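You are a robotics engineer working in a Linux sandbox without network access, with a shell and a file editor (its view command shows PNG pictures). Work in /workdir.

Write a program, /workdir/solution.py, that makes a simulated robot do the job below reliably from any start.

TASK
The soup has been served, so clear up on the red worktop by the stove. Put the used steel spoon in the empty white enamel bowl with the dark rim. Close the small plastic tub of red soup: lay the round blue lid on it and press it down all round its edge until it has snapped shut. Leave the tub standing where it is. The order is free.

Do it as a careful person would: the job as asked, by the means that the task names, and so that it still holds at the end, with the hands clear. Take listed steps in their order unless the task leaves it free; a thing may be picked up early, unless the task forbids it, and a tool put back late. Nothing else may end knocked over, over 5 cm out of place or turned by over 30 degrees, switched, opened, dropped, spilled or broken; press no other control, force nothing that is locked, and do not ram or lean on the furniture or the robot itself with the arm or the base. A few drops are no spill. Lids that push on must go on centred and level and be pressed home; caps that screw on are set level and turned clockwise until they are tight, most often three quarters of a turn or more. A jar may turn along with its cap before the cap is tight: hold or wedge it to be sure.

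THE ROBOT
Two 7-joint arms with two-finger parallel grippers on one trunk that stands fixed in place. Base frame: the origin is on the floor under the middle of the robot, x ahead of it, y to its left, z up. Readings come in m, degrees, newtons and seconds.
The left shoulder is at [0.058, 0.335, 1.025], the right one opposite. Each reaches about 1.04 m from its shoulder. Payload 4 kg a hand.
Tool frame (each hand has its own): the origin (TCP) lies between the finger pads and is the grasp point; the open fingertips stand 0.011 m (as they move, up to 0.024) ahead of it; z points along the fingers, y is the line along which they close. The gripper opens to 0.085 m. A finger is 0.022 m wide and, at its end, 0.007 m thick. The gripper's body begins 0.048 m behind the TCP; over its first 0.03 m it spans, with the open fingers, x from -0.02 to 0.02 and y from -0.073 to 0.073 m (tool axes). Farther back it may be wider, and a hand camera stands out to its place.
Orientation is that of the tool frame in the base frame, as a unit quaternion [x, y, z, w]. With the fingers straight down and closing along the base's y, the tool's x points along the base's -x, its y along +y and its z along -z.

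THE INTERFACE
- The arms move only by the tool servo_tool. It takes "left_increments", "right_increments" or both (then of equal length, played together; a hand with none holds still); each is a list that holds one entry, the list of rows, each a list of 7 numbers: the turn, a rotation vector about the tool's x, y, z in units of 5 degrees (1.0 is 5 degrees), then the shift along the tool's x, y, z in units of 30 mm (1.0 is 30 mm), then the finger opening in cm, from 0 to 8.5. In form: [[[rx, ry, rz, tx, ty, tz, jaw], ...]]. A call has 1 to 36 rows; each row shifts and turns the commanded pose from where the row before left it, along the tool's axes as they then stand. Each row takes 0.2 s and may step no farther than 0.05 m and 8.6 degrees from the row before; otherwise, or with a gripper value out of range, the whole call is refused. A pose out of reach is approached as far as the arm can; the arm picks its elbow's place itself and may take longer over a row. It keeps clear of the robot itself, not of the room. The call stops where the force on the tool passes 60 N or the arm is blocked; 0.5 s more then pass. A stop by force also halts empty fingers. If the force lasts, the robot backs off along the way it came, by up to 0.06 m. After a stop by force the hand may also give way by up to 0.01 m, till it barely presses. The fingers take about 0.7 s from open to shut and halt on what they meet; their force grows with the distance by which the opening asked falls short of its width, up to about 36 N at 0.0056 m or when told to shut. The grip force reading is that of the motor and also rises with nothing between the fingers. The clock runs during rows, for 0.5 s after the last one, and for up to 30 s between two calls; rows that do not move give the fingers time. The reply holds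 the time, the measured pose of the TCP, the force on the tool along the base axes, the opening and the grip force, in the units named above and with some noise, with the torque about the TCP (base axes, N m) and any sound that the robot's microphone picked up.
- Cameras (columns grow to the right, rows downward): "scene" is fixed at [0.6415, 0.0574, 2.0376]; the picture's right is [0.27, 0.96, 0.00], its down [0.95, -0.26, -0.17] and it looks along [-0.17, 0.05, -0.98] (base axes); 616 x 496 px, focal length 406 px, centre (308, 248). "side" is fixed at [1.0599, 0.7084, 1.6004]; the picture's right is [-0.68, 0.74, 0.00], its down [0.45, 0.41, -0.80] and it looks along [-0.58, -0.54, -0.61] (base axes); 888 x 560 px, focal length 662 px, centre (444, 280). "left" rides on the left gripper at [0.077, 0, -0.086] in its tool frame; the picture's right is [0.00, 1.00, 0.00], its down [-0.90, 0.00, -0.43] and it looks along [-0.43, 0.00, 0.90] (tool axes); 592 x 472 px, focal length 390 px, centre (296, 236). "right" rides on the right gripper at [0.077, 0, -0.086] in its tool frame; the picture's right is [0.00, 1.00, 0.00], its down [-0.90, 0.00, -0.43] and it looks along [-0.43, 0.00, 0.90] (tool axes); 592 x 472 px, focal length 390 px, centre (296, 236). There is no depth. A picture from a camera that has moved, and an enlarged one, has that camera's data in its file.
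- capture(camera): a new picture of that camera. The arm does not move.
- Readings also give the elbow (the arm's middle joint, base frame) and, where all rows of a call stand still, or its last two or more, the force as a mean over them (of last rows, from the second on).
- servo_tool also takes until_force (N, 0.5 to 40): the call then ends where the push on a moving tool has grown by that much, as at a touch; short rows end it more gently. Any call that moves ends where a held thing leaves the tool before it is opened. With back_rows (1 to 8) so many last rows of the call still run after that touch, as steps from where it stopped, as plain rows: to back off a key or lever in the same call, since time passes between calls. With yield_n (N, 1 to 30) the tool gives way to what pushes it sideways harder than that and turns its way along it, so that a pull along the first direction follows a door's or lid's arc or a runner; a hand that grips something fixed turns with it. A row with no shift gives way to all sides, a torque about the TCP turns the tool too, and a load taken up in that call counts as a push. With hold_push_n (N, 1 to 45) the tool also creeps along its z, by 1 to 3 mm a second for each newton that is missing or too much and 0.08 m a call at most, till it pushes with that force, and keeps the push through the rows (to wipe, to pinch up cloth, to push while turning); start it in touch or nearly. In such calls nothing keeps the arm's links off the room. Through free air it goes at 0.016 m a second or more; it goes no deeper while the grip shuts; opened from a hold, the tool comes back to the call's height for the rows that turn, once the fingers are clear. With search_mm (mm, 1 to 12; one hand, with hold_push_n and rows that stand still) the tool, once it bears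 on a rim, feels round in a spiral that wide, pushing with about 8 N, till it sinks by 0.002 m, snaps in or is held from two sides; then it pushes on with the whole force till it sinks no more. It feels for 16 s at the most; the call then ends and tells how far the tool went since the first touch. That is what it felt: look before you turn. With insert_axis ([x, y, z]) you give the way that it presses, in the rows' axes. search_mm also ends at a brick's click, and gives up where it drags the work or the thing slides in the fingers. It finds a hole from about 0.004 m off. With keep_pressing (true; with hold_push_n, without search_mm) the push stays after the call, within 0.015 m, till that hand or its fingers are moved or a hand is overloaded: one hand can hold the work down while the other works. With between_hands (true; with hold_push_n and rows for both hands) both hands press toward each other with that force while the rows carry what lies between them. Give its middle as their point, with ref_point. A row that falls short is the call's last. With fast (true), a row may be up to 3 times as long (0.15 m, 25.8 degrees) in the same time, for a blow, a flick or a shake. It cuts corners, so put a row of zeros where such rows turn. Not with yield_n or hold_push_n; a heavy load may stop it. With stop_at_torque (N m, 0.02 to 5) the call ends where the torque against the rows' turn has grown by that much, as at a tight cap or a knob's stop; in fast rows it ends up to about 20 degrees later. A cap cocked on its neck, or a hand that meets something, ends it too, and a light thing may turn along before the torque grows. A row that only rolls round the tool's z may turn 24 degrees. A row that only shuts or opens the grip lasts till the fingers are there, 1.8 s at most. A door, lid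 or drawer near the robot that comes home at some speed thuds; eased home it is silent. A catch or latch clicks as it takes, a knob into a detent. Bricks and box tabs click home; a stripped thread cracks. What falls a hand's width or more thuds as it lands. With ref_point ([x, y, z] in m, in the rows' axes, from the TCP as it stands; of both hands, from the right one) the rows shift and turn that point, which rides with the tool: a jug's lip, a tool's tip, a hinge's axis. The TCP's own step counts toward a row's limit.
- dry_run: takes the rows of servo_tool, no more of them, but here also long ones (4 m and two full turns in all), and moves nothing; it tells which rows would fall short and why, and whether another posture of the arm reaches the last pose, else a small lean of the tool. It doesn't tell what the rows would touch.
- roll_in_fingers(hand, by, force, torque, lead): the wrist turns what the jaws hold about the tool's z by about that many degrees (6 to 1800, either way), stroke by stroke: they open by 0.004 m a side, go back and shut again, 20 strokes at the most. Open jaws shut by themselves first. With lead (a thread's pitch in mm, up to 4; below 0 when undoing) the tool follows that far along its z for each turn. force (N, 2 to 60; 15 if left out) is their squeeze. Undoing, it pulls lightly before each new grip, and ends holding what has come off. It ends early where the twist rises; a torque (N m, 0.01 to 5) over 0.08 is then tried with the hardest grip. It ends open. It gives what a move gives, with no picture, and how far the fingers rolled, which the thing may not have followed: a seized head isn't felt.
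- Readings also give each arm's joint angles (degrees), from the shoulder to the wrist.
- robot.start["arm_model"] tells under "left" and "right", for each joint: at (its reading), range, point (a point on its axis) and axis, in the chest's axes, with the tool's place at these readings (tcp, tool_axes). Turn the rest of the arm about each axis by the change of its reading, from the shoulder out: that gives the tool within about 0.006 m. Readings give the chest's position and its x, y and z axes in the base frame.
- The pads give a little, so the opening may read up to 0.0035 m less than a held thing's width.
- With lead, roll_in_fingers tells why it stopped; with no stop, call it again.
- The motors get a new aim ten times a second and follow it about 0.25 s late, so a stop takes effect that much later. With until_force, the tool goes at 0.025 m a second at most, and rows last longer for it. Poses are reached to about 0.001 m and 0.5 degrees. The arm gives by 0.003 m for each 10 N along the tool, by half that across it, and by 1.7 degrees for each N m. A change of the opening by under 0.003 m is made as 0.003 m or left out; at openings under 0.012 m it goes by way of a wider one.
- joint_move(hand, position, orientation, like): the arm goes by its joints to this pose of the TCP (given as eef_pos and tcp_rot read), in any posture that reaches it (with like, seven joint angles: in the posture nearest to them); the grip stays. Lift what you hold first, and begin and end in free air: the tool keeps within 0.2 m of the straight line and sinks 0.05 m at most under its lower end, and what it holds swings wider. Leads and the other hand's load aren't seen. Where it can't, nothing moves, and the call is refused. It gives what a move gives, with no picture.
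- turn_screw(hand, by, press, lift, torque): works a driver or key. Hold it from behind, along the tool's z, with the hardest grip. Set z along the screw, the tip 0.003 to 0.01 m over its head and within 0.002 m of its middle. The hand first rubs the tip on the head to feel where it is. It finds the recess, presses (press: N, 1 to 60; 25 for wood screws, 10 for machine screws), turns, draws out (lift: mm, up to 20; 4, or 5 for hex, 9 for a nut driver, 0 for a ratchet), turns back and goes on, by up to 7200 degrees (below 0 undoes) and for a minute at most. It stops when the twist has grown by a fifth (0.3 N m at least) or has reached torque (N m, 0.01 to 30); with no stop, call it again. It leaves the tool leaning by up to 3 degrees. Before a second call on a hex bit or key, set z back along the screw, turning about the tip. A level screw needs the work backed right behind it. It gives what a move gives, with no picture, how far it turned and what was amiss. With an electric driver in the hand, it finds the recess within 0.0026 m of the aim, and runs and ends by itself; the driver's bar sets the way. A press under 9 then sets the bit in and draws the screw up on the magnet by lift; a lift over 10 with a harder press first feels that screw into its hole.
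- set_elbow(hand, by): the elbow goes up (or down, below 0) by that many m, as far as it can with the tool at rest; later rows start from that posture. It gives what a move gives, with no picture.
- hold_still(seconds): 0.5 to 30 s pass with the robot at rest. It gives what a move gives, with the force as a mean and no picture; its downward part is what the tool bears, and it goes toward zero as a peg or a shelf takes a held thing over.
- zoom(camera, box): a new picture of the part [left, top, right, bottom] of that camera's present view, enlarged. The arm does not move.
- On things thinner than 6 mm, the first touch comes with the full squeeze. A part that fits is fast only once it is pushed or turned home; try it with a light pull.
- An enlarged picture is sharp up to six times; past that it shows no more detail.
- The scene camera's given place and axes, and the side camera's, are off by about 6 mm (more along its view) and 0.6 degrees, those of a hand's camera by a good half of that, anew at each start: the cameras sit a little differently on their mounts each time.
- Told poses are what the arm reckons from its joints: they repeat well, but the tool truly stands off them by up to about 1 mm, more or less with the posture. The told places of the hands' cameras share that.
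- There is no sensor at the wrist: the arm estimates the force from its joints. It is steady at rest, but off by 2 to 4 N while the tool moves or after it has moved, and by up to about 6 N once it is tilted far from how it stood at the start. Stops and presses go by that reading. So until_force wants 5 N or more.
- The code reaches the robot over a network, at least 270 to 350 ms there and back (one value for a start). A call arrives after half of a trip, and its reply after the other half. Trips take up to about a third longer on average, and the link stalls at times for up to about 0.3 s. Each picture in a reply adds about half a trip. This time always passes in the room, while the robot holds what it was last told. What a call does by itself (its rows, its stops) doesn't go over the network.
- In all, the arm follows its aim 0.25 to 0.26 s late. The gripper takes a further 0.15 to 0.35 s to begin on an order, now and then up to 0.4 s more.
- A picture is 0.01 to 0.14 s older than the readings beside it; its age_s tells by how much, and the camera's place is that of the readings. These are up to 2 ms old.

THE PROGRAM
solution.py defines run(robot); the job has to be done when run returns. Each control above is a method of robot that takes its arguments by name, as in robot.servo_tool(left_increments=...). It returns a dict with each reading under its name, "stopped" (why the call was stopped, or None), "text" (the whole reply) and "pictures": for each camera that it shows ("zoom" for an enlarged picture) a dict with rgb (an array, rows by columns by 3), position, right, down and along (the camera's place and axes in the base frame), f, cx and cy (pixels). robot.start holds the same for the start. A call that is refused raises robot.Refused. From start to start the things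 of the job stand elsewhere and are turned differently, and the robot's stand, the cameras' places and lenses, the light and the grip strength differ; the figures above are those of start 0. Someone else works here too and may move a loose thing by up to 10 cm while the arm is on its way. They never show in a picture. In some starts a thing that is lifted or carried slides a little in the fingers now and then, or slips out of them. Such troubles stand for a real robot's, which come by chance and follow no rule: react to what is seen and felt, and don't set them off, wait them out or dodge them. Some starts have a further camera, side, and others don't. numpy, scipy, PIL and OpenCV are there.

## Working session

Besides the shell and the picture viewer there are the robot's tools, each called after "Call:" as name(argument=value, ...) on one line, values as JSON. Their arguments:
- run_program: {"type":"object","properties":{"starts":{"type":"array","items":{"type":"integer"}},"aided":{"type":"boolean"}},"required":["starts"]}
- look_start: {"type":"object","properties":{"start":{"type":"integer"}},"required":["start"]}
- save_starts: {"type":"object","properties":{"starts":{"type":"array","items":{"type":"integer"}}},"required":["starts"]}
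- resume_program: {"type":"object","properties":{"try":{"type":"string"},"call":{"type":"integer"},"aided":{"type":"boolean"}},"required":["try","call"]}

Start 0 reads:
time: 0.0
left_eef_pos: [0.32, 0.564, 1.2105]
left_tcp_rot: [0.0, 1.0, 0.0, 0.0]
left_force: [0.0, 0.0, 0.0]
left_torque: [0.0, 0.0, 0.0]
left_finger_gap: 0.0853
left_grip_force: 0.0
left_joint angles: [-19.2, 5.9, 27.1, 70.5, -2.8, 104.2, -134.4]
left_elbow: [0.102, 0.3511, 1.443]
right_eef_pos: [0.3541, -0.127, 1.1862]
right_tcp_rot: [0.0, 1.0, 0.0, 0.0]
right_force: [0.0, 0.0, 0.0]
right_torque: [0.0, 0.0, 0.0]
right_finger_gap: 0.0853
right_grip_force: 0.0
right_joint angles: [32.0, 6.6, -2.9, 73.7, 0.3, 99.7, 145.2]
right_elbow: [0.1041, -0.309, 1.4431]
chest position: [0.0, -0.0, 1.0251]
chest axes: [[1.0, 0.0002, 0.0], [-0.0002, 1.0, 0.0], [0.0, 0.0, 1.0]]
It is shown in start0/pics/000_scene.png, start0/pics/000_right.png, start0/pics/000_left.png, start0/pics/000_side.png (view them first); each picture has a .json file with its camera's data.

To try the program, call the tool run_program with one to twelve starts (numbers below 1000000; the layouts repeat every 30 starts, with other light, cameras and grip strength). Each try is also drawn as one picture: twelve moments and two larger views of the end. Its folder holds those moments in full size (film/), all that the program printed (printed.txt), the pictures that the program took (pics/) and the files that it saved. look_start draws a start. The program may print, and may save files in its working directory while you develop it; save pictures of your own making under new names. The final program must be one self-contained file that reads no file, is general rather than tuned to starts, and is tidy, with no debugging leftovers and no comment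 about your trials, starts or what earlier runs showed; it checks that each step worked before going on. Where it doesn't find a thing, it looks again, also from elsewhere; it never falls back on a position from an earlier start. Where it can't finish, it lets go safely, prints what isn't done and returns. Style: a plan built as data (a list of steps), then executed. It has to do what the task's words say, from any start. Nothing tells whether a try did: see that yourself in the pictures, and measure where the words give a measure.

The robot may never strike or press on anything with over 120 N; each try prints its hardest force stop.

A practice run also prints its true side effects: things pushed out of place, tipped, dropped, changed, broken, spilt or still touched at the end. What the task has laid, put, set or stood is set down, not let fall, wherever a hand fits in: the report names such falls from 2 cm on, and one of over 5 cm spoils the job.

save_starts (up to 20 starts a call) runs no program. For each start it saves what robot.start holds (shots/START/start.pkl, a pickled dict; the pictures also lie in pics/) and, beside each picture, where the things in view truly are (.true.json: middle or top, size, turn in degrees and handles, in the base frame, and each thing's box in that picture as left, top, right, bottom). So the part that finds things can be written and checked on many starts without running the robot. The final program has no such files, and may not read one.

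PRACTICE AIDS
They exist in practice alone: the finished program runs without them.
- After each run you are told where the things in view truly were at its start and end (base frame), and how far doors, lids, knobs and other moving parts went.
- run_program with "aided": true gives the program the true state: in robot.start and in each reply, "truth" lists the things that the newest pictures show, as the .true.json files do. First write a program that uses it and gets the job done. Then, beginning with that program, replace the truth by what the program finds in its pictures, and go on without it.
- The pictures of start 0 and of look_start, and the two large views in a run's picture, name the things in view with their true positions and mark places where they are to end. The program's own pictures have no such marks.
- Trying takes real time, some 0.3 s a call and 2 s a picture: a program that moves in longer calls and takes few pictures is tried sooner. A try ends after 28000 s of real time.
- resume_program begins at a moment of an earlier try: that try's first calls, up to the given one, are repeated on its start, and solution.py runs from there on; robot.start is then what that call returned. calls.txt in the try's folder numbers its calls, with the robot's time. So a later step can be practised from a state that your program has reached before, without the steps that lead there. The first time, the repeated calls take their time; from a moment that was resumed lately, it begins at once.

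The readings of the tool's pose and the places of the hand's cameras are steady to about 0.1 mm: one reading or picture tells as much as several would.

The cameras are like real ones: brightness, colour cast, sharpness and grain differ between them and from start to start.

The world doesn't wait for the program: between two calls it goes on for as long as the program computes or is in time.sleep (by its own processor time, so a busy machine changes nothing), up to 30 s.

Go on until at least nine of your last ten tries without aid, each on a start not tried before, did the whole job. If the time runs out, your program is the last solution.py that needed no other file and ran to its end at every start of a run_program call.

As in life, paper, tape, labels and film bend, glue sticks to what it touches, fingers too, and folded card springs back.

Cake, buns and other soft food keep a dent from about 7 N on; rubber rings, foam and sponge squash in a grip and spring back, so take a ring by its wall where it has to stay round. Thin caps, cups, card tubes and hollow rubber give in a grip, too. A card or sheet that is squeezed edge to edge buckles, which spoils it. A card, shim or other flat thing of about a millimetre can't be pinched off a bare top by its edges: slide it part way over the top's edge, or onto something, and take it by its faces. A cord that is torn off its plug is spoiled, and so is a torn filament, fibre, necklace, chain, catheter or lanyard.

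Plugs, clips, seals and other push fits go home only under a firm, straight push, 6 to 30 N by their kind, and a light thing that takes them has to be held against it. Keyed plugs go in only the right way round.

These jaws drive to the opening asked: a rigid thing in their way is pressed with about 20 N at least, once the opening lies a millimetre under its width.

```bash
cd /workdir; ls -laR . | head -50; cat start0/pics/*.json; nproc; python3 -c "import cv2, scipy, numpy; print(cv2.__version__, scipy.__version__, numpy.__version__)"; python3 --version; pip list 2>/dev/null
```

```text
.:
total 16
drwxr-xr-x  4 agent agent 4096 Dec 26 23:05 .
drwxr-xr-x 22 root  root  4096 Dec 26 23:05 ..
drwxr-xr-x  2 agent agent 4096 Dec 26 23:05 pics
drwxr-xr-x  3 agent agent 4096 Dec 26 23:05 start0

./pics:
total 8
drwxr-xr-x 2 agent agent 4096 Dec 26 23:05 .
drwxr-xr-x 4 agent agent 4096 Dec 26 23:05 ..

./start0:
total 12
drwxr-xr-x 3 agent agent 4096 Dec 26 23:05 .
drwxr-xr-x 4 agent agent 4096 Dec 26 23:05 ..
drwxr-xr-x 2 agent agent 4096 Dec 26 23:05 pics

./start0/pics:
total 2036
drwxr-xr-x 2 agent agent   4096 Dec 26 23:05 .
drwxr-xr-x 3 agent agent   4096 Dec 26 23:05 ..
-rw-r--r-- 1 agent agent    194 Jan  1  1970 000_left.json
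-rw-r--r-- 1 agent agent 384120 Jan  1  1970 000_left.png
-rw-r--r-- 1 agent agent    194 Jan  1  1970 000_right.json
-rw-r--r-- 1 agent agent 379614 Jan  1  1970 000_right.png
-rw-r--r-- 1 agent agent    196 Jan  1  1970 000_scene.json
-rw-r--r-- 1 agent agent 465793 Jan  1  1970 000_scene.png
-rw-r--r-- 1 agent agent    197 Jan  1  1970 000_side.json
-rw-r--r-- 1 agent agent 823577 Jan  1  1970 000_side.png
{"position": [0.2432, 0.5642, 1.2964], "right": [-0.0009, 1.0, -0.0004], "down": [0.902, 0.001, 0.4316], "along": [0.4316, -0.0001, -0.902], "f": 389.6, "cx": 296.0, "cy": 236.0, "age_s": 0.086}{"position": [0.277, -0.1264, 1.2728], "right": [-0.0012, 1.0, -0.001], "down": [0.9024, 0.0015, 0.431], "along": [0.431, -0.0004, -0.9024], "f": 389.6, "cx": 296.0, "cy": 236.0, "age_s": 0.085}{"position": [0.6415, 0.0574, 2.0376], "right": [0.2689, 0.9632, 0.0], "down": [0.9484, -0.2647, -0.1747], "along": [-0.1683, 0.047, -0.9846], "f": 406.0, "cx": 308.0, "cy": 248.0, "age_s": 0.109}{"position": [1.0599, 0.7084, 1.6004], "right": [-0.6777, 0.7353, 0.0], "down": [0.4459, 0.411, -0.7952], "along": [-0.5847, -0.5389, -0.6064], "f": 661.7, "cx": 444.0, "cy": 280.0, "age_s": 0.085}2
4.12.0 1.16.1 2.3.5
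Python 3.13.15
```

View /workdir/start0/pics/000_scene.png

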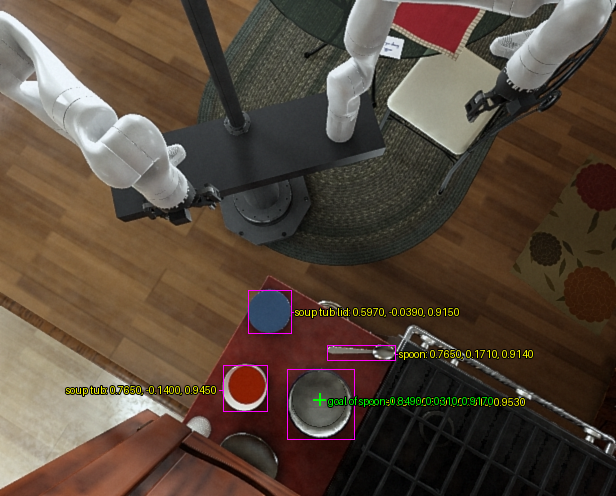

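View /workdir/start0/pics/000_right.png

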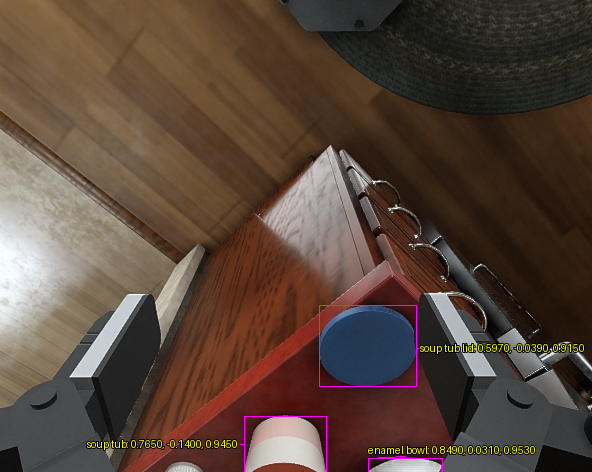

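View /workdir/start0/pics/000_left.png

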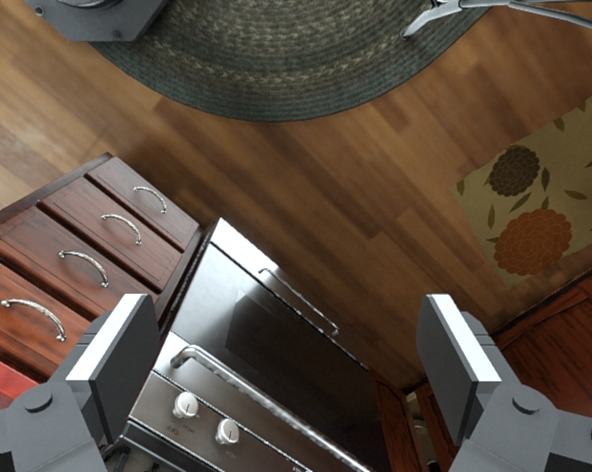

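View /workdir/start0/pics/000_side.png

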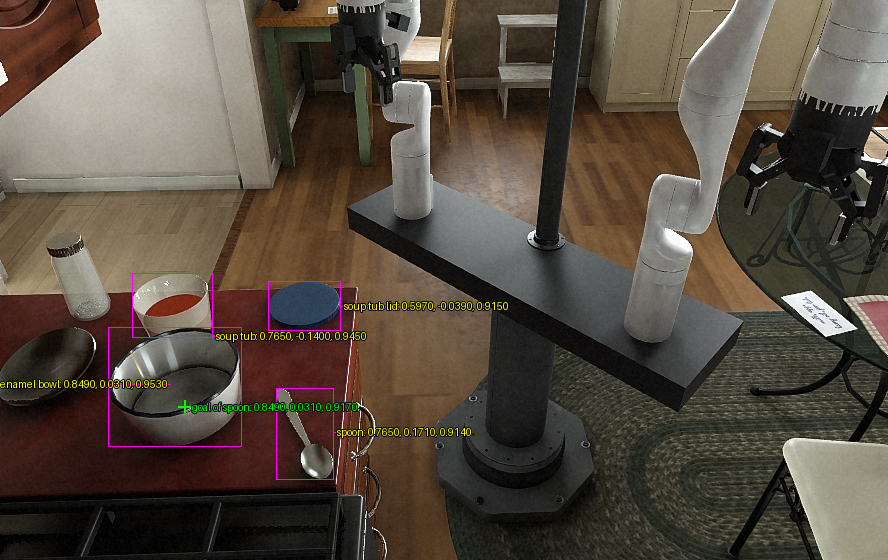

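Call:
save_starts(starts=[0,1,2,3,4,5,6,7,8,9,10,11,12,13,14,15,16,17,18,19])

```text
shots/0: start.pkl, pics/000_scene.true.json, pics/000_right.true.json, pics/000_left.true.json, pics/000_side.true.json
shots/1: start.pkl, pics/000_scene.true.json, pics/000_right.true.json, pics/000_left.true.json, pics/000_side.true.json
shots/2: start.pkl, pics/000_scene.true.json, pics/000_right.true.json, pics/000_left.true.json, pics/000_side.true.json
shots/3: start.pkl, pics/000_scene.true.json, pics/000_right.true.json, pics/000_left.true.json, pics/000_side.true.json
shots/4: start.pkl, pics/000_scene.true.json, pics/000_right.true.json, pics/000_left.true.json, pics/000_side.true.json
shots/5: start.pkl, pics/000_scene.true.json, pics/000_right.true.json, pics/000_left.true.json, pics/000_side.true.json
shots/6: start.pkl, pics/000_scene.true.json, pics/000_right.true.json, pics/000_left.true.json, pics/000_side.true.json
shots/7: start.pkl, pics/000_scene.true.json, pics/000_right.true.json, pics/000_left.true.json, pics/000_side.true.json
shots/8: start.pkl, pics/000_scene.true.json, pics/000_right.true.json, pics/000_left.true.json, pics/000_side.true.json
shots/9: start.pkl, pics/000_scene.true.json, pics/000_right.true.json, pics/000_left.true.json, pics/000_side.true.json
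shots/10: start.pkl, pics/000_scene.true.json, pics/000_right.true.json, pics/000_left.true.json, pics/000_side.true.json
shots/11: start.pkl, pics/000_scene.true.json, pics/000_right.true.json, pics/000_left.true.json, pics/000_side.true.json
shots/12: start.pkl, pics/000_scene.true.json, pics/000_right.true.json, pics/000_left.true.json, pics/000_side.true.json
shots/13: start.pkl, pics/000_scene.true.json, pics/000_right.true.json, pics/000_left.true.json, pics/000_side.true.json
shots/14: start.pkl, pics/000_scene.true.json, pics/000_right.true.json, pics/000_left.true.json, pics/000_side.true.json
shots/15: start.pkl, pics/000_scene.true.json, pics/000_right.true.json, pics/000_left.true.json, pics/000_side.true.json
shots/16: start.pkl, pics/000_scene.true.json, pics/000_right.true.json, pics/000_left.true.json, pics/000_side.true.json
shots/17: start.pkl, pics/000_scene.true.json, pics/000_right.true.json, pics/000_left.true.json, pics/000_side.true.json
shots/18: start.pkl, pics/000_scene.true.json, pics/000_right.true.json, pics/000_left.true.json, pics/000_side.true.json
shots/19: start.pkl, pics/000_scene.true.json, pics/000_right.true.json, pics/000_left.true.json, pics/000_side.true.json
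```

```bash
cd /workdir; ls shots/0 shots/0/pics; cat shots/0/pics/000_scene.true.json; echo; python3 -c "
import pickle
d=pickle.load(open('shots/0/start.pkl','rb'))
for k,v in d.items():
    if k=='pictures':
        for c,p in v.items(): print(c,{a:(b.shape if hasattr(b,'shape') and a=='rgb' else b) for a,b in p.items()})
    else: print(k,repr(v))
"
```

```text
shots/0:
pics
start.pkl

shots/0/pics:
000_left.json
000_left.png
000_left.true.json
000_right.json
000_right.png
000_right.true.json
000_scene.json
000_scene.png
000_scene.true.json
000_side.json
000_side.png
000_side.true.json
{"time_s": 0.0, "things": [{"name": "spoon", "centre": [0.765, 0.171, 0.914], "size": [0.18, 0.038, 0.009], "yaw": 73.0, "tilt": 0, "foot_top_z": [0.91, 0.919], "box": [327, 345, 395, 360]}, {"name": "enamel bowl", "centre": [0.849, 0.031, 0.953], "size": [0.16, 0.156, 0.085], "yaw": -49.0, "tilt": 0, "foot_top_z": [0.91, 0.995], "box": [287, 369, 354, 439]}, {"name": "soup tub", "centre": [0.765, -0.14, 0.945], "size": [0.11, 0.11, 0.07], "yaw": -85.0, "tilt": 0, "foot_top_z": [0.91, 0.98], "box": [223, 365, 267, 411]}, {"name": "soup tub lid", "centre": [0.597, -0.039, 0.915], "size": [0.119, 0.116, 0.01], "yaw": -135.0, "tilt": 0, "foot_top_z": [0.91, 0.92], "box": [248, 290, 291, 333]}]}
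stopped None
text 'time: 0.0\nleft_eef_pos: [0.32, 0.564, 1.2105]\nleft_tcp_rot: [0.0, 1.0, 0.0, 0.0]\nleft_force: [0.0, 0.0, 0.0]\nleft_torque: [0.0, 0.0, 0.0]\nleft_finger_gap: 0.0853\nleft_grip_force: 0.0\nleft_joint angles: [-19.2, 5.9, 27.1, 70.5, -2.8, 104.2, -134.4]\nleft_elbow: [0.102, 0.3511, 1.443]\nright_eef_pos: [0.3541, -0.127, 1.1862]\nright_tcp_rot: [0.0, 1.0, 0.0, 0.0]\nright_force: [0.0, 0.0, 0.0]\nright_torque: [0.0, 0.0, 0.0]\nright_finger_gap: 0.0853\nright_grip_force: 0.0\nright_joint angles: [32.0, 6.6, -2.9, 73.7, 0.3, 99.7, 145.2]\nright_elbow: [0.1041, -0.309, 1.4431]\nchest position: [0.0, -0.0, 1.0251]\nchest axes: [[1.0, 0.0002, 0.0], [-0.0002, 1.0, 0.0], [0.0, 0.0, 1.0]]'
time 0.0
left_eef_pos [0.32, 0.564, 1.2105]
left_tcp_rot [0.0, 1.0, 0.0, 0.0]
left_force [0.0, 0.0, 0.0]
left_torque [0.0, 0.0, 0.0]
left_finger_gap 0.0853
left_grip_force 0.0
left_joint angles [-19.2, 5.9, 27.1, 70.5, -2.8, 104.2, -134.4]
left_elbow [0.102, 0.3511, 1.443]
right_eef_pos [0.3541, -0.127, 1.1862]
right_tcp_rot [0.0, 1.0, 0.0, 0.0]
right_force [0.0, 0.0, 0.0]
right_torque [0.0, 0.0, 0.0]
right_finger_gap 0.0853
right_grip_force 0.0
right_joint angles [32.0, 6.6, -2.9, 73.7, 0.3, 99.7, 145.2]
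right_elbow [0.1041, -0.309, 1.4431]
chest position [0.0, -0.0, 1.0251]
chest axes [[1.0, 0.0002, 0.0], [-0.0002, 1.0, 0.0], [0.0, 0.0, 1.0]]
scene {'position': array([0.6415, 0.0574, 2.0376]), 'right': array([0.2689, 0.9632, 0.    ]), 'down': array([ 0.9484, -0.2647, -0.1747]), 'along': array([-0.1683,  0.047 , -0.9846]), 'f': 406.0, 'cx': 308.0, 'cy': 248.0, 'age_s': 0.109, 'rgb': (496, 616, 3)}
right {'position': array([ 0.277 , -0.1264,  1.2728]), 'right': array([-0.0012,  1.    , -0.001 ]), 'down': array([0.9024, 0.0015, 0.431 ]), 'along': array([ 4.310e-01, -4.000e-04, -9.024e-01]), 'f': 389.6, 'cx': 296.0, 'cy': 236.0, 'age_s': 0.085, 'rgb': (472, 592, 3)}
left {'position': array([0.2432, 0.5642, 1.2964]), 'right': array([-9.e-04,  1.e+00, -4.e-04]), 'down': array([0.902 , 0.001 , 0.4316]), 'along': array([ 4.316e-01, -1.000e-04, -9.020e-01]), 'f': 389.6, 'cx': 296.0, 'cy': 236.0, 'age_s': 0.086, 'rgb': (472, 592, 3)}
side {'position': array([1.0599, 0.7084, 1.6004]), 'right': array([-0.6777,  0.7353,  0.    ]), 'down': array([ 0.4459,  0.411 , -0.7952]), 'along': array([-0.5847, -0.5389, -0.6064]), 'f': 661.7, 'cx': 444.0, 'cy': 280.0, 'age_s': 0.085, 'rgb': (560, 888, 3)}
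arm_model {'left': {'at': [-19.25, 5.94, 27.1, 70.46, -2.79, 104.24, -134.41], 'range': [[-175.0, 175.0], [-126.0, 126.0], [-175.0, 175.0], [2.0, 145.0], [-175.0, 175.0], [-117.0, 117.0], [-175.0, 175.0]], 'point': [[0.06, 0.33, -0.1284], [0.0582, 0.3351, 0.0], [0.0767, 0.3483, 0.2092], [0.1019, 0.351, 0.4182], [0.248, 0.4908, 0.4691], [0.32, 0.564, 0.4952], [0.3201, 0.5639, 0.3277]], 'axis': [[0.0, 0.0, -1.0], [-0.3296, 0.9441, 0.0], [0.0978, 0.0341, 0.9946], [-0.7213, 0.6911, 0.0472], [0.6789, 0.6918, 0.2458], [-0.7137, 0.7004, 0.0], [-0.0001, -0.0001, -1.0]], 'slides': [False, False, False, False, False, False, False], 'tcp': [0.3201, 0.5638, 0.1857], 'tool_axes': [[-1.0, 0.0008, 0.0001], [0.0008, 1.0, -0.0001], [-0.0001, -0.0001, -1.0]]}, 'right': {'at': [31.97, 6.59, -2.89, 73.75, 0.34, 99.7, 145.19], 'range': [[-175.0, 175.0], [-126.0, 126.0], [-175.0, 175.0], [2.0, 145.0], [-175.0, 175.0], [-117.0, 117.0], [-175.0, 175.0]], 'point': [[0.06, -0.33, -0.1284], [0.0628, -0.3346, 0.0], [0.0867, -0.3272, 0.209], [0.1035, -0.3092, 0.418], [0.2687, -0.1867, 0.4531], [0.3543, -0.127, 0.4709], [0.3542, -0.1269, 0.3034]], 'axis': [[0.0, 0.0, 1.0], [-0.5295, 0.8483, 0.0], [-0.0973, -0.0608, -0.9934], [-0.5713, 0.8207, 0.0058], [-0.8096, -0.5624, -0.168], [-0.5705, 0.8213, -0.0001], [0.0004, 0.0004, 1.0]], 'slides': [False, False, False, False, False, False, False], 'tcp': [0.3541, -0.127, 0.1614], 'tool_axes': [[-1.0, 0.0005, 0.0004], [0.0005, 1.0, -0.0004], [-0.0004, -0.0004, -1.0]]}}
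```

Call:
save_starts(starts=[20,21,22,23,24,25,26,27,28,29,30,31,32,33,34,35,36,37,38,39])

```text
shots/20: start.pkl, pics/000_scene.true.json, pics/000_right.true.json, pics/000_left.true.json, pics/000_side.true.json
shots/21: start.pkl, pics/000_scene.true.json, pics/000_right.true.json, pics/000_left.true.json, pics/000_side.true.json
shots/22: start.pkl, pics/000_scene.true.json, pics/000_right.true.json, pics/000_left.true.json, pics/000_side.true.json
shots/23: start.pkl, pics/000_scene.true.json, pics/000_right.true.json, pics/000_left.true.json, pics/000_side.true.json
shots/24: start.pkl, pics/000_scene.true.json, pics/000_right.true.json, pics/000_left.true.json, pics/000_side.true.json
shots/25: start.pkl, pics/000_scene.true.json, pics/000_right.true.json, pics/000_left.true.json, pics/000_side.true.json
shots/26: start.pkl, pics/000_scene.true.json, pics/000_right.true.json, pics/000_left.true.json, pics/000_side.true.json
shots/27: start.pkl, pics/000_scene.true.json, pics/000_right.true.json, pics/000_left.true.json, pics/000_side.true.json
shots/28: start.pkl, pics/000_scene.true.json, pics/000_right.true.json, pics/000_left.true.json, pics/000_side.true.json
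shots/29: start.pkl, pics/000_scene.true.json, pics/000_right.true.json, pics/000_left.true.json, pics/000_side.true.json
shots/30: start.pkl, pics/000_scene.true.json, pics/000_right.true.json, pics/000_left.true.json, pics/000_side.true.json
shots/31: start.pkl, pics/000_scene.true.json, pics/000_right.true.json, pics/000_left.true.json, pics/000_side.true.json
shots/32: start.pkl, pics/000_scene.true.json, pics/000_right.true.json, pics/000_left.true.json, pics/000_side.true.json
shots/33: start.pkl, pics/000_scene.true.json, pics/000_right.true.json, pics/000_left.true.json, pics/000_side.true.json
shots/34: start.pkl, pics/000_scene.true.json, pics/000_right.true.json, pics/000_left.true.json, pics/000_side.true.json
shots/35: start.pkl, pics/000_scene.true.json, pics/000_right.true.json, pics/000_left.true.json, pics/000_side.true.json
shots/36: start.pkl, pics/000_scene.true.json, pics/000_right.true.json, pics/000_left.true.json, pics/000_side.true.json
shots/37: start.pkl, pics/000_scene.true.json, pics/000_right.true.json, pics/000_left.true.json, pics/000_side.true.json
shots/38: start.pkl, pics/000_scene.true.json, pics/000_right.true.json, pics/000_left.true.json, pics/000_side.true.json
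shots/39: start.pkl, pics/000_scene.true.json, pics/000_right.true.json, pics/000_left.true.json, pics/000_side.true.json
```

```bash
cd /workdir; cat > tab.py <<'E'
import pickle,json,glob,os,numpy as np
for s in sorted(int(x) for x in os.listdir('shots')):
    d=pickle.load(open(f'shots/{s}/start.pkl','rb'))
    T={}
    for f in glob.glob(f'shots/{s}/pics/*.true.json'):
        for t in json.load(open(f))['things']: T[t['name']]=t
    print(s, list(d['pictures']), 'L',d['left_eef_pos'],'R',d['right_eef_pos'], d['chest position'], np.round(d['pictures']['scene']['position'],2), d['pictures']['scene']['f'], d['pictures']['scene']['rgb'].shape,d['pictures']['right']['f'],d['pictures']['right']['rgb'].shape)
    for n,t in T.items(): print('    ',n,t['centre'],t['size'],t['yaw'],t['tilt'],t['foot_top_z'])
E
python3 tab.py
```

```text
0 ['scene', 'right', 'left', 'side'] L [0.32, 0.564, 1.2105] R [0.3541, -0.127, 1.1862] [0.0, -0.0, 1.0251] [0.64 0.06 2.04] 406.0 (496, 616, 3) 389.6 (472, 592, 3)
     spoon [0.765, 0.171, 0.914] [0.18, 0.038, 0.009] 73.0 0 [0.91, 0.919]
     enamel bowl [0.849, 0.031, 0.953] [0.16, 0.156, 0.085] -49.0 0 [0.91, 0.995]
     soup tub [0.765, -0.14, 0.945] [0.11, 0.11, 0.07] -85.0 0 [0.91, 0.98]
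     soup tub lid [0.597, -0.039, 0.915] [0.119, 0.116, 0.01] -135.0 0 [0.91, 0.92]
1 ['scene', 'right', 'left', 'side'] L [0.3384, 0.5419, 1.1865] R [0.3855, -0.2502, 1.1865] [0.0002, 0.0001, 1.0247] [0.23 0.02 2.03] 681.4 (496, 616, 3) 389.6 (472, 592, 3)
     spoon [0.65, 0.146, 0.914] [0.18, 0.038, 0.009] -128.0 0 [0.91, 0.919]
     enamel bowl [0.91, -0.04, 0.953] [0.16, 0.156, 0.085] -46.0 0 [0.91, 0.995]
     soup tub [0.771, -0.2, 0.945] [0.11, 0.11, 0.07] 133.0 0 [0.91, 0.98]
     soup tub lid [0.609, -0.071, 0.915] [0.119, 0.116, 0.01] -135.0 0 [0.91, 0.92]
2 ['scene', 'right', 'left', 'side'] L [0.4717, 0.5671, 1.207] R [0.3689, -0.2737, 1.1864] [0.0, -0.0, 1.0249] [0.81 0.31 2.05] 526.0 (496, 616, 3) 389.6 (472, 592, 3)
     spoon [0.712, 0.077, 0.914] [0.18, 0.038, 0.009] -105.0 0 [0.91, 0.919]
     enamel bowl [0.837, -0.116, 0.953] [0.16, 0.156, 0.085] -14.0 0 [0.91, 0.995]
     soup tub [0.743, -0.327, 0.945] [0.11, 0.11, 0.07] -113.0 0 [0.91, 0.98]
     soup tub lid [0.604, -0.137, 0.915] [0.119, 0.116, 0.01] -135.0 0 [0.91, 0.92]
3 ['scene', 'right', 'left', 'side'] L [0.3678, 0.0789, 1.1863] R [0.3044, -0.2212, 1.2246] [0.0001, 0.0001, 1.0249] [0.52 0.04 1.88] 552.8 (496, 616, 3) 389.6 (472, 592, 3)
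     spoon [0.603, 0.026, 0.914] [0.18, 0.038, 0.009] 38.0 0 [0.91, 0.919]
     enamel bowl [0.841, -0.03, 0.953] [0.16, 0.156, 0.085] 46.0 0 [0.91, 0.995]
     soup tub [0.757, -0.193, 0.945] [0.11, 0.11, 0.07] 17.0 0 [0.91, 0.98]
     soup tub lid [0.636, -0.099, 0.915] [0.119, 0.116, 0.01] -135.0 0 [0.91, 0.92]
4 ['scene', 'right', 'left', 'side'] L [0.3454, 0.1492, 1.1861] R [0.33, -0.1797, 1.1859] [0.0, -0.0001, 1.0248] [0.76 0.39 2.17] 681.4 (496, 616, 3) 389.6 (472, 592, 3)
     spoon [0.667, 0.145, 0.914] [0.18, 0.038, 0.009] -80.0 0 [0.91, 0.919]
     enamel bowl [0.809, 0.016, 0.953] [0.16, 0.156, 0.085] -45.0 0 [0.91, 0.995]
     soup tub [0.638, -0.147, 0.945] [0.11, 0.11, 0.07] 50.0 0 [0.91, 0.98]
     soup tub lid [0.549, -0.011, 0.915] [0.119, 0.116, 0.01] -135.0 0 [0.91, 0.92]
5 ['scene', 'right', 'left', 'side'] L [0.3403, 0.5396, 1.1862] R [0.384, -0.2524, 1.1865] [-0.0002, 0.0002, 1.0248] [0.27 0.35 2.  ] 681.4 (496, 616, 3) 389.6 (472, 592, 3)
     spoon [0.8, 0.146, 0.914] [0.18, 0.038, 0.009] 150.0 0 [0.91, 0.919]
     enamel bowl [0.975, -0.034, 0.953] [0.16, 0.156, 0.085] -135.0 0 [0.91, 0.995]
     soup tub [0.8, -0.243, 0.945] [0.11, 0.11, 0.07] 25.0 0 [0.91, 0.98]
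     soup tub lid [0.703, -0.095, 0.915] [0.119, 0.116, 0.01] -135.0 0 [0.91, 0.92]
6 ['scene', 'right', 'left', 'side'] L [0.3332, 0.5489, 1.2131] R [0.3217, -0.1955, 1.2429] [0.0002, 0.0, 1.025] [0.22 0.18 2.03] 511.0 (496, 616, 3) 389.6 (472, 592, 3)
     spoon [0.754, 0.158, 0.914] [0.18, 0.038, 0.009] -4.0 0 [0.91, 0.919]
     enamel bowl [0.915, -0.04, 0.953] [0.16, 0.156, 0.085] 42.0 0 [0.91, 0.995]
     soup tub [0.791, -0.187, 0.945] [0.11, 0.11, 0.07] 9.0 0 [0.91, 0.98]
7 ['scene', 'right', 'left', 'side'] L [0.3447, 0.5338, 1.1863] R [0.324, -0.1907, 1.1857] [0.0001, 0.0, 1.0248] [0.47 0.3  2.04] 681.4 (496, 616, 3) 389.6 (472, 592, 3)
     spoon [0.685, 0.094, 0.914] [0.18, 0.038, 0.009] 57.0 0 [0.91, 0.919]
     enamel bowl [0.9, -0.06, 0.953] [0.16, 0.156, 0.085] 46.0 0 [0.91, 0.995]
     soup tub [0.745, -0.235, 0.945] [0.11, 0.11, 0.07] -77.0 0 [0.91, 0.98]
     soup tub lid [0.628, -0.09, 0.915] [0.119, 0.116, 0.01] -135.0 0 [0.91, 0.92]
8 ['scene', 'right', 'left', 'side'] L [0.3314, 0.5505, 1.1867] R [0.3912, -0.2418, 1.1864] [0.0001, -0.0, 1.0246] [0.72 0.26 2.03] 509.6 (496, 616, 3) 389.6 (472, 592, 3)
     spoon [0.751, 0.12, 0.914] [0.18, 0.038, 0.009] 24.0 0 [0.91, 0.919]
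     enamel bowl [0.878, -0.008, 0.953] [0.16, 0.156, 0.085] -135.0 0 [0.91, 0.995]
     soup tub [0.793, -0.171, 0.945] [0.11, 0.11, 0.07] 26.0 0 [0.91, 0.98]
     soup tub lid [0.605, -0.068, 0.915] [0.119, 0.116, 0.01] -135.0 0 [0.91, 0.92]
9 ['scene', 'right', 'left', 'side'] L [0.3395, 0.5404, 1.1866] R [0.3394, -0.1621, 1.1865] [-0.0, -0.0, 1.0249] [0.74 0.25 2.03] 497.6 (496, 616, 3) 389.6 (472, 592, 3)
     spoon [0.687, 0.092, 0.914] [0.18, 0.038, 0.009] 20.0 0 [0.91, 0.919]
     enamel bowl [0.877, -0.052, 0.953] [0.16, 0.156, 0.085] 89.0 0 [0.91, 0.995]
     soup tub [0.731, -0.181, 0.945] [0.11, 0.11, 0.07] 39.0 0 [0.91, 0.98]
     soup tub lid [0.631, -0.094, 0.915] [0.119, 0.116, 0.01] -135.0 0 [0.91, 0.92]
10 ['scene', 'right', 'left', 'side'] L [0.3493, 0.1398, 1.2089] R [0.3413, -0.1577, 1.1866] [0.0001, 0.0, 1.0248] [0.56 0.25 1.87] 566.3 (496, 616, 3) 389.6 (472, 592, 3)
     spoon [0.767, 0.076, 0.914] [0.18, 0.038, 0.009] 22.0 0 [0.91, 0.919]
     enamel bowl [0.933, -0.037, 0.953] [0.16, 0.156, 0.085] -115.0 0 [0.91, 0.995]
     soup tub [0.811, -0.202, 0.945] [0.11, 0.11, 0.07] 16.0 0 [0.91, 0.98]
     soup tub lid [0.691, -0.083, 0.915] [0.119, 0.116, 0.01] -135.0 0 [0.91, 0.92]
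11 ['scene', 'right', 'left', 'side'] L [0.3266, 0.5566, 1.1865] R [0.3298, -0.1817, 1.2114] [0.0, 0.0002, 1.0248] [0.68 0.21 2.03] 502.5 (496, 616, 3) 389.6 (472, 592, 3)
     spoon [0.728, 0.135, 0.914] [0.18, 0.038, 0.009] -141.0 0 [0.91, 0.919]
     enamel bowl [0.894, 0.019, 0.953] [0.16, 0.156, 0.085] -146.0 0 [0.91, 0.995]
     soup tub [0.731, -0.157, 0.945] [0.11, 0.11, 0.07] 131.0 0 [0.91, 0.98]
     soup tub lid [0.617, -0.008, 0.915] [0.119, 0.116, 0.01] -135.0 0 [0.91, 0.92]
12 ['scene', 'right', 'left', 'side'] L [0.3567, 0.1185, 1.1867] R [0.339, -0.1628, 1.2159] [-0.0001, -0.0002, 1.0249] [0.55 0.02 1.93] 653.5 (496, 616, 3) 389.6 (472, 592, 3)
     spoon [0.753, 0.048, 0.914] [0.18, 0.038, 0.009] -51.0 0 [0.91, 0.919]
     enamel bowl [0.925, -0.055, 0.953] [0.16, 0.156, 0.085] -135.0 0 [0.91, 0.995]
     soup tub [0.744, -0.212, 0.945] [0.11, 0.11, 0.07] -141.0 0 [0.91, 0.98]
     soup tub lid [0.653, -0.115, 0.915] [0.119, 0.116, 0.01] -135.0 0 [0.91, 0.92]
13 ['scene', 'right', 'left', 'side'] L [0.3372, 0.5414, 1.1863] R [0.3841, -0.2534, 1.1861] [0.0001, -0.0, 1.0249] [0.78 0.22 2.  ] 480.3 (496, 616, 3) 389.6 (472, 592, 3)
     spoon [0.758, 0.115, 0.914] [0.18, 0.038, 0.009] 47.0 0 [0.91, 0.919]
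     enamel bowl [0.878, -0.02, 0.953] [0.16, 0.156, 0.085] -34.0 0 [0.91, 0.995]
     soup tub [0.697, -0.211, 0.945] [0.11, 0.11, 0.07] -79.0 0 [0.91, 0.98]
     soup tub lid [0.56, -0.076, 0.915] [0.119, 0.116, 0.01] -135.0 0 [0.91, 0.92]
     shaker cap [0.804, -0.327, 1.04] [0.05, 0.049, 0.016] -135.0 0 [1.032, 1.048]
14 ['scene', 'right', 'left', 'side'] L [0.3379, 0.5408, 1.1857] R [0.3444, -0.1512, 1.1865] [-0.0001, -0.0, 1.0248] [0.45 0.   2.04] 587.1 (496, 616, 3) 389.6 (472, 592, 3)
     spoon [0.74, 0.1, 0.914] [0.18, 0.038, 0.009] -121.0 0 [0.91, 0.919]
     enamel bowl [0.846, -0.051, 0.953] [0.16, 0.156, 0.085] 135.0 0 [0.91, 0.995]
     soup tub [0.685, -0.165, 0.945] [0.11, 0.11, 0.07] -15.0 0 [0.91, 0.98]
     soup tub lid [0.559, -0.078, 0.915] [0.119, 0.116, 0.01] -135.0 0 [0.91, 0.92]
15 ['scene', 'right', 'left', 'side'] L [0.3482, 0.5283, 1.186] R [0.3733, -0.2682, 1.1861] [-0.0002, -0.0001, 1.0248] [0.29 0.05 2.07] 516.4 (496, 616, 3) 389.6 (472, 592, 3)
     spoon [0.797, 0.083, 0.914] [0.18, 0.038, 0.009] -30.0 0 [0.91, 0.919]
     enamel bowl [0.943, -0.087, 0.953] [0.16, 0.156, 0.085] 59.0 0 [0.91, 0.995]
     soup tub [0.805, -0.24, 0.945] [0.11, 0.11, 0.07] -85.0 0 [0.91, 0.98]
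     soup tub lid [0.66, -0.123, 0.915] [0.119, 0.116, 0.01] -135.0 0 [0.91, 0.92]
16 ['scene', 'right', 'left', 'side'] L [0.3523, 0.1316, 1.1869] R [0.3313, -0.1784, 1.1863] [-0.0001, 0.0, 1.0246] [0.45 0.12 1.89] 676.1 (496, 616, 3) 389.6 (472, 592, 3)
     spoon [0.737, 0.086, 0.914] [0.18, 0.038, 0.009] 18.0 0 [0.91, 0.919]
     enamel bowl [0.838, -0.039, 0.953] [0.16, 0.156, 0.085] -135.0 0 [0.91, 0.995]
     soup tub [0.764, -0.18, 0.945] [0.11, 0.11, 0.07] -40.0 0 [0.91, 0.98]
     soup tub lid [0.566, -0.099, 0.915] [0.119, 0.116, 0.01] -135.0 0 [0.91, 0.92]
17 ['scene', 'right', 'left', 'side'] L [0.3668, 0.0821, 1.1865] R [0.383, -0.2557, 1.1859] [-0.0001, 0.0001, 1.0249] [0.62 0.21 1.86] 618.2 (496, 616, 3) 389.6 (472, 592, 3)
     spoon [0.603, 0.13, 0.914] [0.18, 0.038, 0.009] 169.0 0 [0.91, 0.919]
     enamel bowl [0.757, -0.028, 0.953] [0.16, 0.156, 0.085] -135.0 0 [0.91, 0.995]
     soup tub [0.601, -0.182, 0.945] [0.11, 0.11, 0.07] 162.0 0 [0.91, 0.98]
     soup tub lid [0.484, -0.088, 0.915] [0.119, 0.116, 0.01] -135.0 0 [0.91, 0.92]
     shaker cap [0.728, -0.339, 1.04] [0.05, 0.049, 0.016] -135.0 0 [1.032, 1.048]
     sugar shaker [0.728, -0.339, 0.977] [0.058, 0.058, 0.135] -135.0 0 [0.91, 1.045]
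18 ['scene', 'right', 'left', 'side'] L [0.3346, 0.546, 1.1863] R [0.332, -0.1765, 1.1864] [0.0001, 0.0, 1.0248] [0.37 0.16 2.03] 681.4 (496, 616, 3) 389.6 (472, 592, 3)
     spoon [0.648, 0.072, 0.914] [0.18, 0.038, 0.009] -147.0 0 [0.91, 0.919]
     enamel bowl [0.799, 0.009, 0.953] [0.16, 0.156, 0.085] 26.0 0 [0.91, 0.995]
     soup tub [0.653, -0.159, 0.945] [0.11, 0.11, 0.07] -151.0 0 [0.91, 0.98]
     soup tub lid [0.524, -0.042, 0.915] [0.119, 0.116, 0.01] -135.0 0 [0.91, 0.92]
19 ['scene', 'right', 'left', 'side'] L [0.3387, 0.5404, 1.1862] R [0.3321, -0.1764, 1.1864] [-0.0001, -0.0001, 1.025] [0.66 0.21 2.07] 490.6 (496, 616, 3) 389.6 (472, 592, 3)
     spoon [0.776, 0.135, 0.914] [0.18, 0.038, 0.009] 170.0 0 [0.91, 0.919]
     enamel bowl [0.95, -0.013, 0.953] [0.16, 0.156, 0.085] -41.0 0 [0.91, 0.995]
     soup tub [0.83, -0.242, 0.945] [0.11, 0.11, 0.07] 118.0 0 [0.91, 0.98]
20 ['scene', 'right', 'left', 'side'] L [0.35, 0.1378, 1.1861] R [0.3333, -0.1757, 1.1869] [0.0001, -0.0, 1.0247] [0.56 0.18 1.89] 573.9 (496, 616, 3) 389.6 (472, 592, 3)
     spoon [0.658, 0.108, 0.914] [0.18, 0.038, 0.009] -172.0 0 [0.91, 0.919]
     enamel bowl [0.846, 0.046, 0.953] [0.16, 0.156, 0.085] -134.0 0 [0.91, 0.995]
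     soup tub [0.682, -0.133, 0.945] [0.11, 0.11, 0.07] -103.0 0 [0.91, 0.98]
     soup tub lid [0.527, -0.039, 0.915] [0.119, 0.116, 0.01] -135.0 0 [0.91, 0.92]
21 ['scene', 'right', 'left', 'side'] L [0.347, 0.1447, 1.1872] R [0.339, -0.1625, 1.1864] [-0.0, 0.0001, 1.0249] [0.67 0.17 1.9 ] 584.8 (496, 616, 3) 389.6 (472, 592, 3)
     spoon [0.725, 0.058, 0.914] [0.18, 0.038, 0.009] 8.0 0 [0.91, 0.919]
     enamel bowl [0.896, -0.026, 0.953] [0.16, 0.156, 0.085] -135.0 0 [0.91, 0.995]
     soup tub [0.769, -0.141, 0.945] [0.11, 0.11, 0.07] -127.0 0 [0.91, 0.98]
     soup tub lid [0.624, -0.086, 0.915] [0.119, 0.116, 0.01] -135.0 0 [0.91, 0.92]
22 ['scene', 'right', 'left', 'side'] L [0.3506, 0.5256, 1.1861] R [0.3191, -0.2004, 1.2181] [0.0, -0.0001, 1.0247] [0.47 0.09 2.08] 499.8 (496, 616, 3) 389.6 (472, 592, 3)
     spoon [0.754, 0.075, 0.914] [0.18, 0.038, 0.009] -166.0 0 [0.91, 0.919]
     enamel bowl [0.923, -0.054, 0.953] [0.16, 0.156, 0.085] -135.0 0 [0.91, 0.995]
     soup tub [0.759, -0.269, 0.945] [0.11, 0.11, 0.07] 159.0 0 [0.91, 0.98]
23 ['scene', 'right', 'left', 'side'] L [0.3472, 0.5295, 1.1866] R [0.3274, -0.1846, 1.1866] [-0.0002, -0.0, 1.0248] [0.47 0.06 2.08] 519.7 (496, 616, 3) 389.6 (472, 592, 3)
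     spoon [0.759, 0.138, 0.914] [0.18, 0.038, 0.009] -95.0 0 [0.91, 0.919]
     enamel bowl [0.967, -0.07, 0.953] [0.16, 0.156, 0.085] 41.0 0 [0.91, 0.995]
     soup tub [0.779, -0.254, 0.945] [0.11, 0.11, 0.07] -66.0 0 [0.91, 0.98]
     soup tub lid [0.658, -0.121, 0.915] [0.119, 0.116, 0.01] -135.0 0 [0.91, 0.92]
24 ['scene', 'right', 'left', 'side'] L [0.341, 0.5382, 1.1858] R [0.3944, -0.2361, 1.1865] [-0.0001, -0.0001, 1.0247] [0.76 0.27 2.02] 473.3 (496, 616, 3) 389.6 (472, 592, 3)
     spoon [0.724, 0.129, 0.914] [0.18, 0.038, 0.009] 43.0 0 [0.91, 0.919]
     enamel bowl [0.933, -0.047, 0.953] [0.16, 0.156, 0.085] 138.0 0 [0.91, 0.995]
     soup tub [0.74, -0.228, 0.945] [0.11, 0.11, 0.07] -101.0 0 [0.91, 0.98]
     soup tub lid [0.624, -0.086, 0.915] [0.119, 0.116, 0.01] -135.0 0 [0.91, 0.92]
25 ['scene', 'right', 'left', 'side'] L [0.3484, 0.5285, 1.2182] R [0.3334, -0.1744, 1.1864] [0.0002, 0.0001, 1.0248] [0.44 0.08 2.08] 498.0 (496, 616, 3) 389.6 (472, 592, 3)
     spoon [0.846, 0.038, 0.914] [0.18, 0.038, 0.009] 22.0 0 [0.91, 0.919]
     enamel bowl [0.942, -0.072, 0.953] [0.16, 0.156, 0.085] -135.0 0 [0.91, 0.995]
     soup tub [0.813, -0.235, 0.945] [0.11, 0.11, 0.07] -77.0 0 [0.91, 0.98]
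     soup tub lid [0.67, -0.132, 0.915] [0.119, 0.116, 0.01] -135.0 0 [0.91, 0.92]
26 ['scene', 'right', 'left', 'side'] L [0.3489, 0.1401, 1.1866] R [0.3383, -0.1656, 1.1867] [-0.0, 0.0, 1.0249] [0.62 0.18 1.88] 569.8 (496, 616, 3) 389.6 (472, 592, 3)
     spoon [0.725, 0.11, 0.914] [0.18, 0.038, 0.009] -103.0 0 [0.91, 0.919]
     enamel bowl [0.882, -0.013, 0.953] [0.16, 0.156, 0.085] -135.0 0 [0.91, 0.995]
     soup tub [0.805, -0.176, 0.945] [0.11, 0.11, 0.07] 57.0 0 [0.91, 0.98]
     soup tub lid [0.61, -0.073, 0.915] [0.119, 0.116, 0.01] -135.0 0 [0.91, 0.92]
27 ['scene', 'right', 'left', 'side'] L [0.3571, 0.1191, 1.1865] R [0.3273, -0.1856, 1.2083] [-0.0001, 0.0001, 1.0247] [0.69 0.08 1.88] 566.9 (496, 616, 3) 389.6 (472, 592, 3)
     spoon [0.648, 0.076, 0.914] [0.18, 0.038, 0.009] 35.0 0 [0.91, 0.919]
     enamel bowl [0.794, -0.029, 0.953] [0.16, 0.156, 0.085] 114.0 0 [0.91, 0.995]
     soup tub [0.689, -0.255, 0.945] [0.11, 0.11, 0.07] -145.0 0 [0.91, 0.98]
     soup tub lid [0.604, -0.137, 0.915] [0.119, 0.116, 0.01] -135.0 0 [0.91, 0.92]
28 ['scene', 'right', 'left', 'side'] L [0.3374, 0.5434, 1.1866] R [0.3459, -0.1479, 1.2306] [-0.0, 0.0, 1.0248] [0.82 0.21 1.96] 500.6 (496, 616, 3) 389.6 (472, 592, 3)
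     spoon [0.678, 0.12, 0.914] [0.18, 0.038, 0.009] -138.0 0 [0.91, 0.919]
     enamel bowl [0.837, -0.012, 0.953] [0.16, 0.156, 0.085] -135.0 0 [0.91, 0.995]
     soup tub [0.684, -0.175, 0.945] [0.11, 0.11, 0.07] -44.0 0 [0.91, 0.98]
     soup tub lid [0.564, -0.072, 0.915] [0.119, 0.116, 0.01] -135.0 0 [0.91, 0.92]
29 ['scene', 'right', 'left', 'side'] L [0.364, 0.0965, 1.1861] R [0.336, -0.1682, 1.2208] [0.0, -0.0, 1.0248] [0.72 0.2  1.91] 681.4 (496, 616, 3) 389.6 (472, 592, 3)
     spoon [0.792, 0.054, 0.914] [0.18, 0.038, 0.009] -137.0 0 [0.91, 0.919]
     enamel bowl [0.972, -0.031, 0.953] [0.16, 0.156, 0.085] -135.0 0 [0.91, 0.995]
     soup tub [0.844, -0.129, 0.945] [0.11, 0.11, 0.07] -45.0 0 [0.91, 0.98]
30 ['scene', 'right', 'left', 'side'] L [0.3203, 0.5639, 1.1862] R [0.3467, -0.1472, 1.1867] [-0.0001, 0.0, 1.0246] [0.76 0.1  2.01] 461.2 (496, 616, 3) 389.6 (472, 592, 3)
     spoon [0.765, 0.171, 0.914] [0.18, 0.038, 0.009] 73.0 0 [0.91, 0.919]
     enamel bowl [0.849, 0.031, 0.953] [0.16, 0.156, 0.085] -49.0 0 [0.91, 0.995]
     soup tub [0.765, -0.14, 0.945] [0.11, 0.11, 0.07] -85.0 0 [0.91, 0.98]
     soup tub lid [0.597, -0.039, 0.915] [0.119, 0.116, 0.01] -135.0 0 [0.91, 0.92]
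31 ['scene', 'right', 'left', 'side'] L [0.3385, 0.542, 1.1859] R [0.3816, -0.2571, 1.1861] [0.0, 0.0, 1.0247] [0.21 0.17 2.02] 568.6 (496, 616, 3) 389.6 (472, 592, 3)
     spoon [0.65, 0.147, 0.914] [0.18, 0.038, 0.009] -128.0 0 [0.91, 0.919]
     enamel bowl [0.91, -0.04, 0.953] [0.16, 0.156, 0.085] -46.0 0 [0.91, 0.995]
     soup tub [0.771, -0.2, 0.945] [0.11, 0.11, 0.07] 133.0 0 [0.91, 0.98]
     soup tub lid [0.609, -0.071, 0.915] [0.119, 0.116, 0.01] -135.0 0 [0.91, 0.92]
32 ['scene', 'right', 'left', 'side'] L [0.4716, 0.5673, 1.1867] R [0.3504, -0.2978, 1.1864] [0.0001, -0.0, 1.0249] [0.41 0.29 2.08] 681.4 (496, 616, 3) 389.6 (472, 592, 3)
     spoon [0.712, 0.077, 0.914] [0.18, 0.038, 0.009] -105.0 0 [0.91, 0.919]
     enamel bowl [0.837, -0.116, 0.953] [0.16, 0.156, 0.085] -14.0 0 [0.91, 0.995]
     soup tub [0.743, -0.327, 0.945] [0.11, 0.11, 0.07] -113.0 0 [0.91, 0.98]
     soup tub lid [0.604, -0.137, 0.915] [0.119, 0.116, 0.01] -135.0 0 [0.91, 0.92]
33 ['scene', 'right', 'left', 'side'] L [0.3687, 0.0743, 1.1859] R [0.3327, -0.177, 1.21] [0.0001, -0.0002, 1.0248] [0.69 0.08 1.86] 568.9 (496, 616, 3) 389.6 (472, 592, 3)
     spoon [0.603, 0.026, 0.914] [0.18, 0.038, 0.009] 38.0 0 [0.91, 0.919]
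     enamel bowl [0.841, -0.03, 0.953] [0.16, 0.156, 0.085] 46.0 0 [0.91, 0.995]
     soup tub [0.757, -0.193, 0.945] [0.11, 0.11, 0.07] 17.0 0 [0.91, 0.98]
     soup tub lid [0.636, -0.099, 0.915] [0.119, 0.116, 0.01] -135.0 0 [0.91, 0.92]
34 ['scene', 'right', 'left', 'side'] L [0.3277, 0.556, 1.1868] R [0.3274, -0.1865, 1.2315] [-0.0001, -0.0, 1.0249] [0.53 0.06 2.03] 681.4 (496, 616, 3) 389.6 (472, 592, 3)
     spoon [0.667, 0.145, 0.914] [0.18, 0.038, 0.009] -80.0 0 [0.91, 0.919]
     enamel bowl [0.809, 0.016, 0.953] [0.16, 0.156, 0.085] -45.0 0 [0.91, 0.995]
     soup tub [0.638, -0.147, 0.945] [0.11, 0.11, 0.07] 50.0 0 [0.91, 0.98]
     soup tub lid [0.549, -0.011, 0.915] [0.119, 0.116, 0.01] -135.0 0 [0.91, 0.92]
35 ['scene', 'right', 'left', 'side'] L [0.3399, 0.5403, 1.1867] R [0.339, -0.1636, 1.2089] [-0.0001, -0.0002, 1.0249] [0.31 0.   2.05] 681.4 (496, 616, 3) 389.6 (472, 592, 3)
     spoon [0.8, 0.146, 0.914] [0.18, 0.038, 0.009] 150.0 0 [0.91, 0.919]
     enamel bowl [0.975, -0.035, 0.953] [0.16, 0.156, 0.085] -135.0 0 [0.91, 0.995]
     soup tub [0.8, -0.243, 0.945] [0.11, 0.11, 0.07] 25.0 0 [0.91, 0.98]
36 ['scene', 'right', 'left', 'side'] L [0.3328, 0.5493, 1.1866] R [0.3354, -0.1702, 1.187] [0.0001, -0.0002, 1.025] [0.15 0.13 2.  ] 681.4 (496, 616, 3) 389.6 (472, 592, 3)
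     spoon [0.754, 0.158, 0.914] [0.18, 0.038, 0.009] -4.0 0 [0.91, 0.919]
     enamel bowl [0.915, -0.039, 0.953] [0.16, 0.156, 0.085] 42.0 0 [0.91, 0.995]
     soup tub [0.791, -0.187, 0.945] [0.11, 0.11, 0.07] 9.0 0 [0.91, 0.98]
     soup tub lid [0.662, -0.054, 0.915] [0.119, 0.116, 0.01] -135.0 0 [0.91, 0.92]
37 ['scene', 'right', 'left', 'side'] L [0.3445, 0.534, 1.1871] R [0.3162, -0.203, 1.2329] [-0.0, -0.0001, 1.0247] [0.23 0.01 2.05] 678.3 (496, 616, 3) 389.6 (472, 592, 3)
     spoon [0.685, 0.094, 0.914] [0.18, 0.038, 0.009] 57.0 0 [0.91, 0.919]
     enamel bowl [0.9, -0.06, 0.953] [0.16, 0.156, 0.085] 46.0 0 [0.91, 0.995]
     soup tub [0.745, -0.235, 0.945] [0.11, 0.11, 0.07] -77.0 0 [0.91, 0.98]
38 ['scene', 'right', 'left', 'side'] L [0.3319, 0.55, 1.1864] R [0.3264, -0.1877, 1.2316] [-0.0002, 0.0, 1.0248] [0.58 0.12 2.07] 681.4 (496, 616, 3) 389.6 (472, 592, 3)
     spoon [0.751, 0.12, 0.914] [0.18, 0.038, 0.009] 24.0 0 [0.91, 0.919]
     enamel bowl [0.878, -0.008, 0.953] [0.16, 0.156, 0.085] -135.0 0 [0.91, 0.995]
     soup tub [0.793, -0.171, 0.945] [0.11, 0.11, 0.07] 26.0 0 [0.91, 0.98]
     soup tub lid [0.605, -0.068, 0.915] [0.119, 0.116, 0.01] -135.0 0 [0.91, 0.92]
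39 ['scene', 'right', 'left', 'side'] L [0.339, 0.5409, 1.2223] R [0.3384, -0.1646, 1.1861] [0.0001, 0.0001, 1.0246] [0.5  0.25 2.06] 681.4 (496, 616, 3) 389.6 (472, 592, 3)
     spoon [0.687, 0.092, 0.914] [0.18, 0.038, 0.009] 20.0 0 [0.91, 0.919]
     enamel bowl [0.877, -0.052, 0.953] [0.16, 0.156, 0.085] 89.0 0 [0.91, 0.995]
     soup tub [0.731, -0.181, 0.945] [0.11, 0.11, 0.07] 39.0 0 [0.91, 0.98]
     soup tub lid [0.631, -0.094, 0.915] [0.119, 0.116, 0.01] -135.0 0 [0.91, 0.92]
```

```bash
cd /workdir; mkdir -p tmp; cat > mont.py <<'E'
import sys,cv2,numpy as np
def mont(files,out,cols=4,w=460,labels=None):
    ims=[]
    for i,f in enumerate(files):
        im=cv2.imread(f) if isinstance(f,str) else f
        im=cv2.resize(im,(w,int(im.shape[0]*w/im.shape[1])),interpolation=cv2.INTER_AREA if w<im.shape[1] else cv2.INTER_CUBIC)
        cv2.putText(im,str(labels[i] if labels else i),(5,20),0,0.6,(0,255,255),2)
        ims.append(im)
    h=max(i.shape[0] for i in ims)
    ims=[np.pad(i,((0,h-i.shape[0]),(0,0),(0,0))) for i in ims]
    while len(ims)%cols: ims.append(np.zeros_like(ims[0]))
    cv2.imwrite(out,np.vstack([np.hstack(ims[i:i+cols]) for i in range(0,len(ims),cols)]))
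if __name__=='__main__':
    mont(sys.argv[4:],sys.argv[1],int(sys.argv[2]),int(sys.argv[3]),[f.split('/')[-1][:-4] for f in sys.argv[4:]])
E
python3 -c "
from mont import mont
mont([f'shots/{s}/pics/000_scene.png' for s in range(1,17)],'tmp/m1.png',labels=list(range(1,17)))
mont([f'shots/{s}/pics/000_scene.png' for s in range(17,33)],'tmp/m2.png',labels=list(range(17,33)))
"
```

```text
(no output)
```

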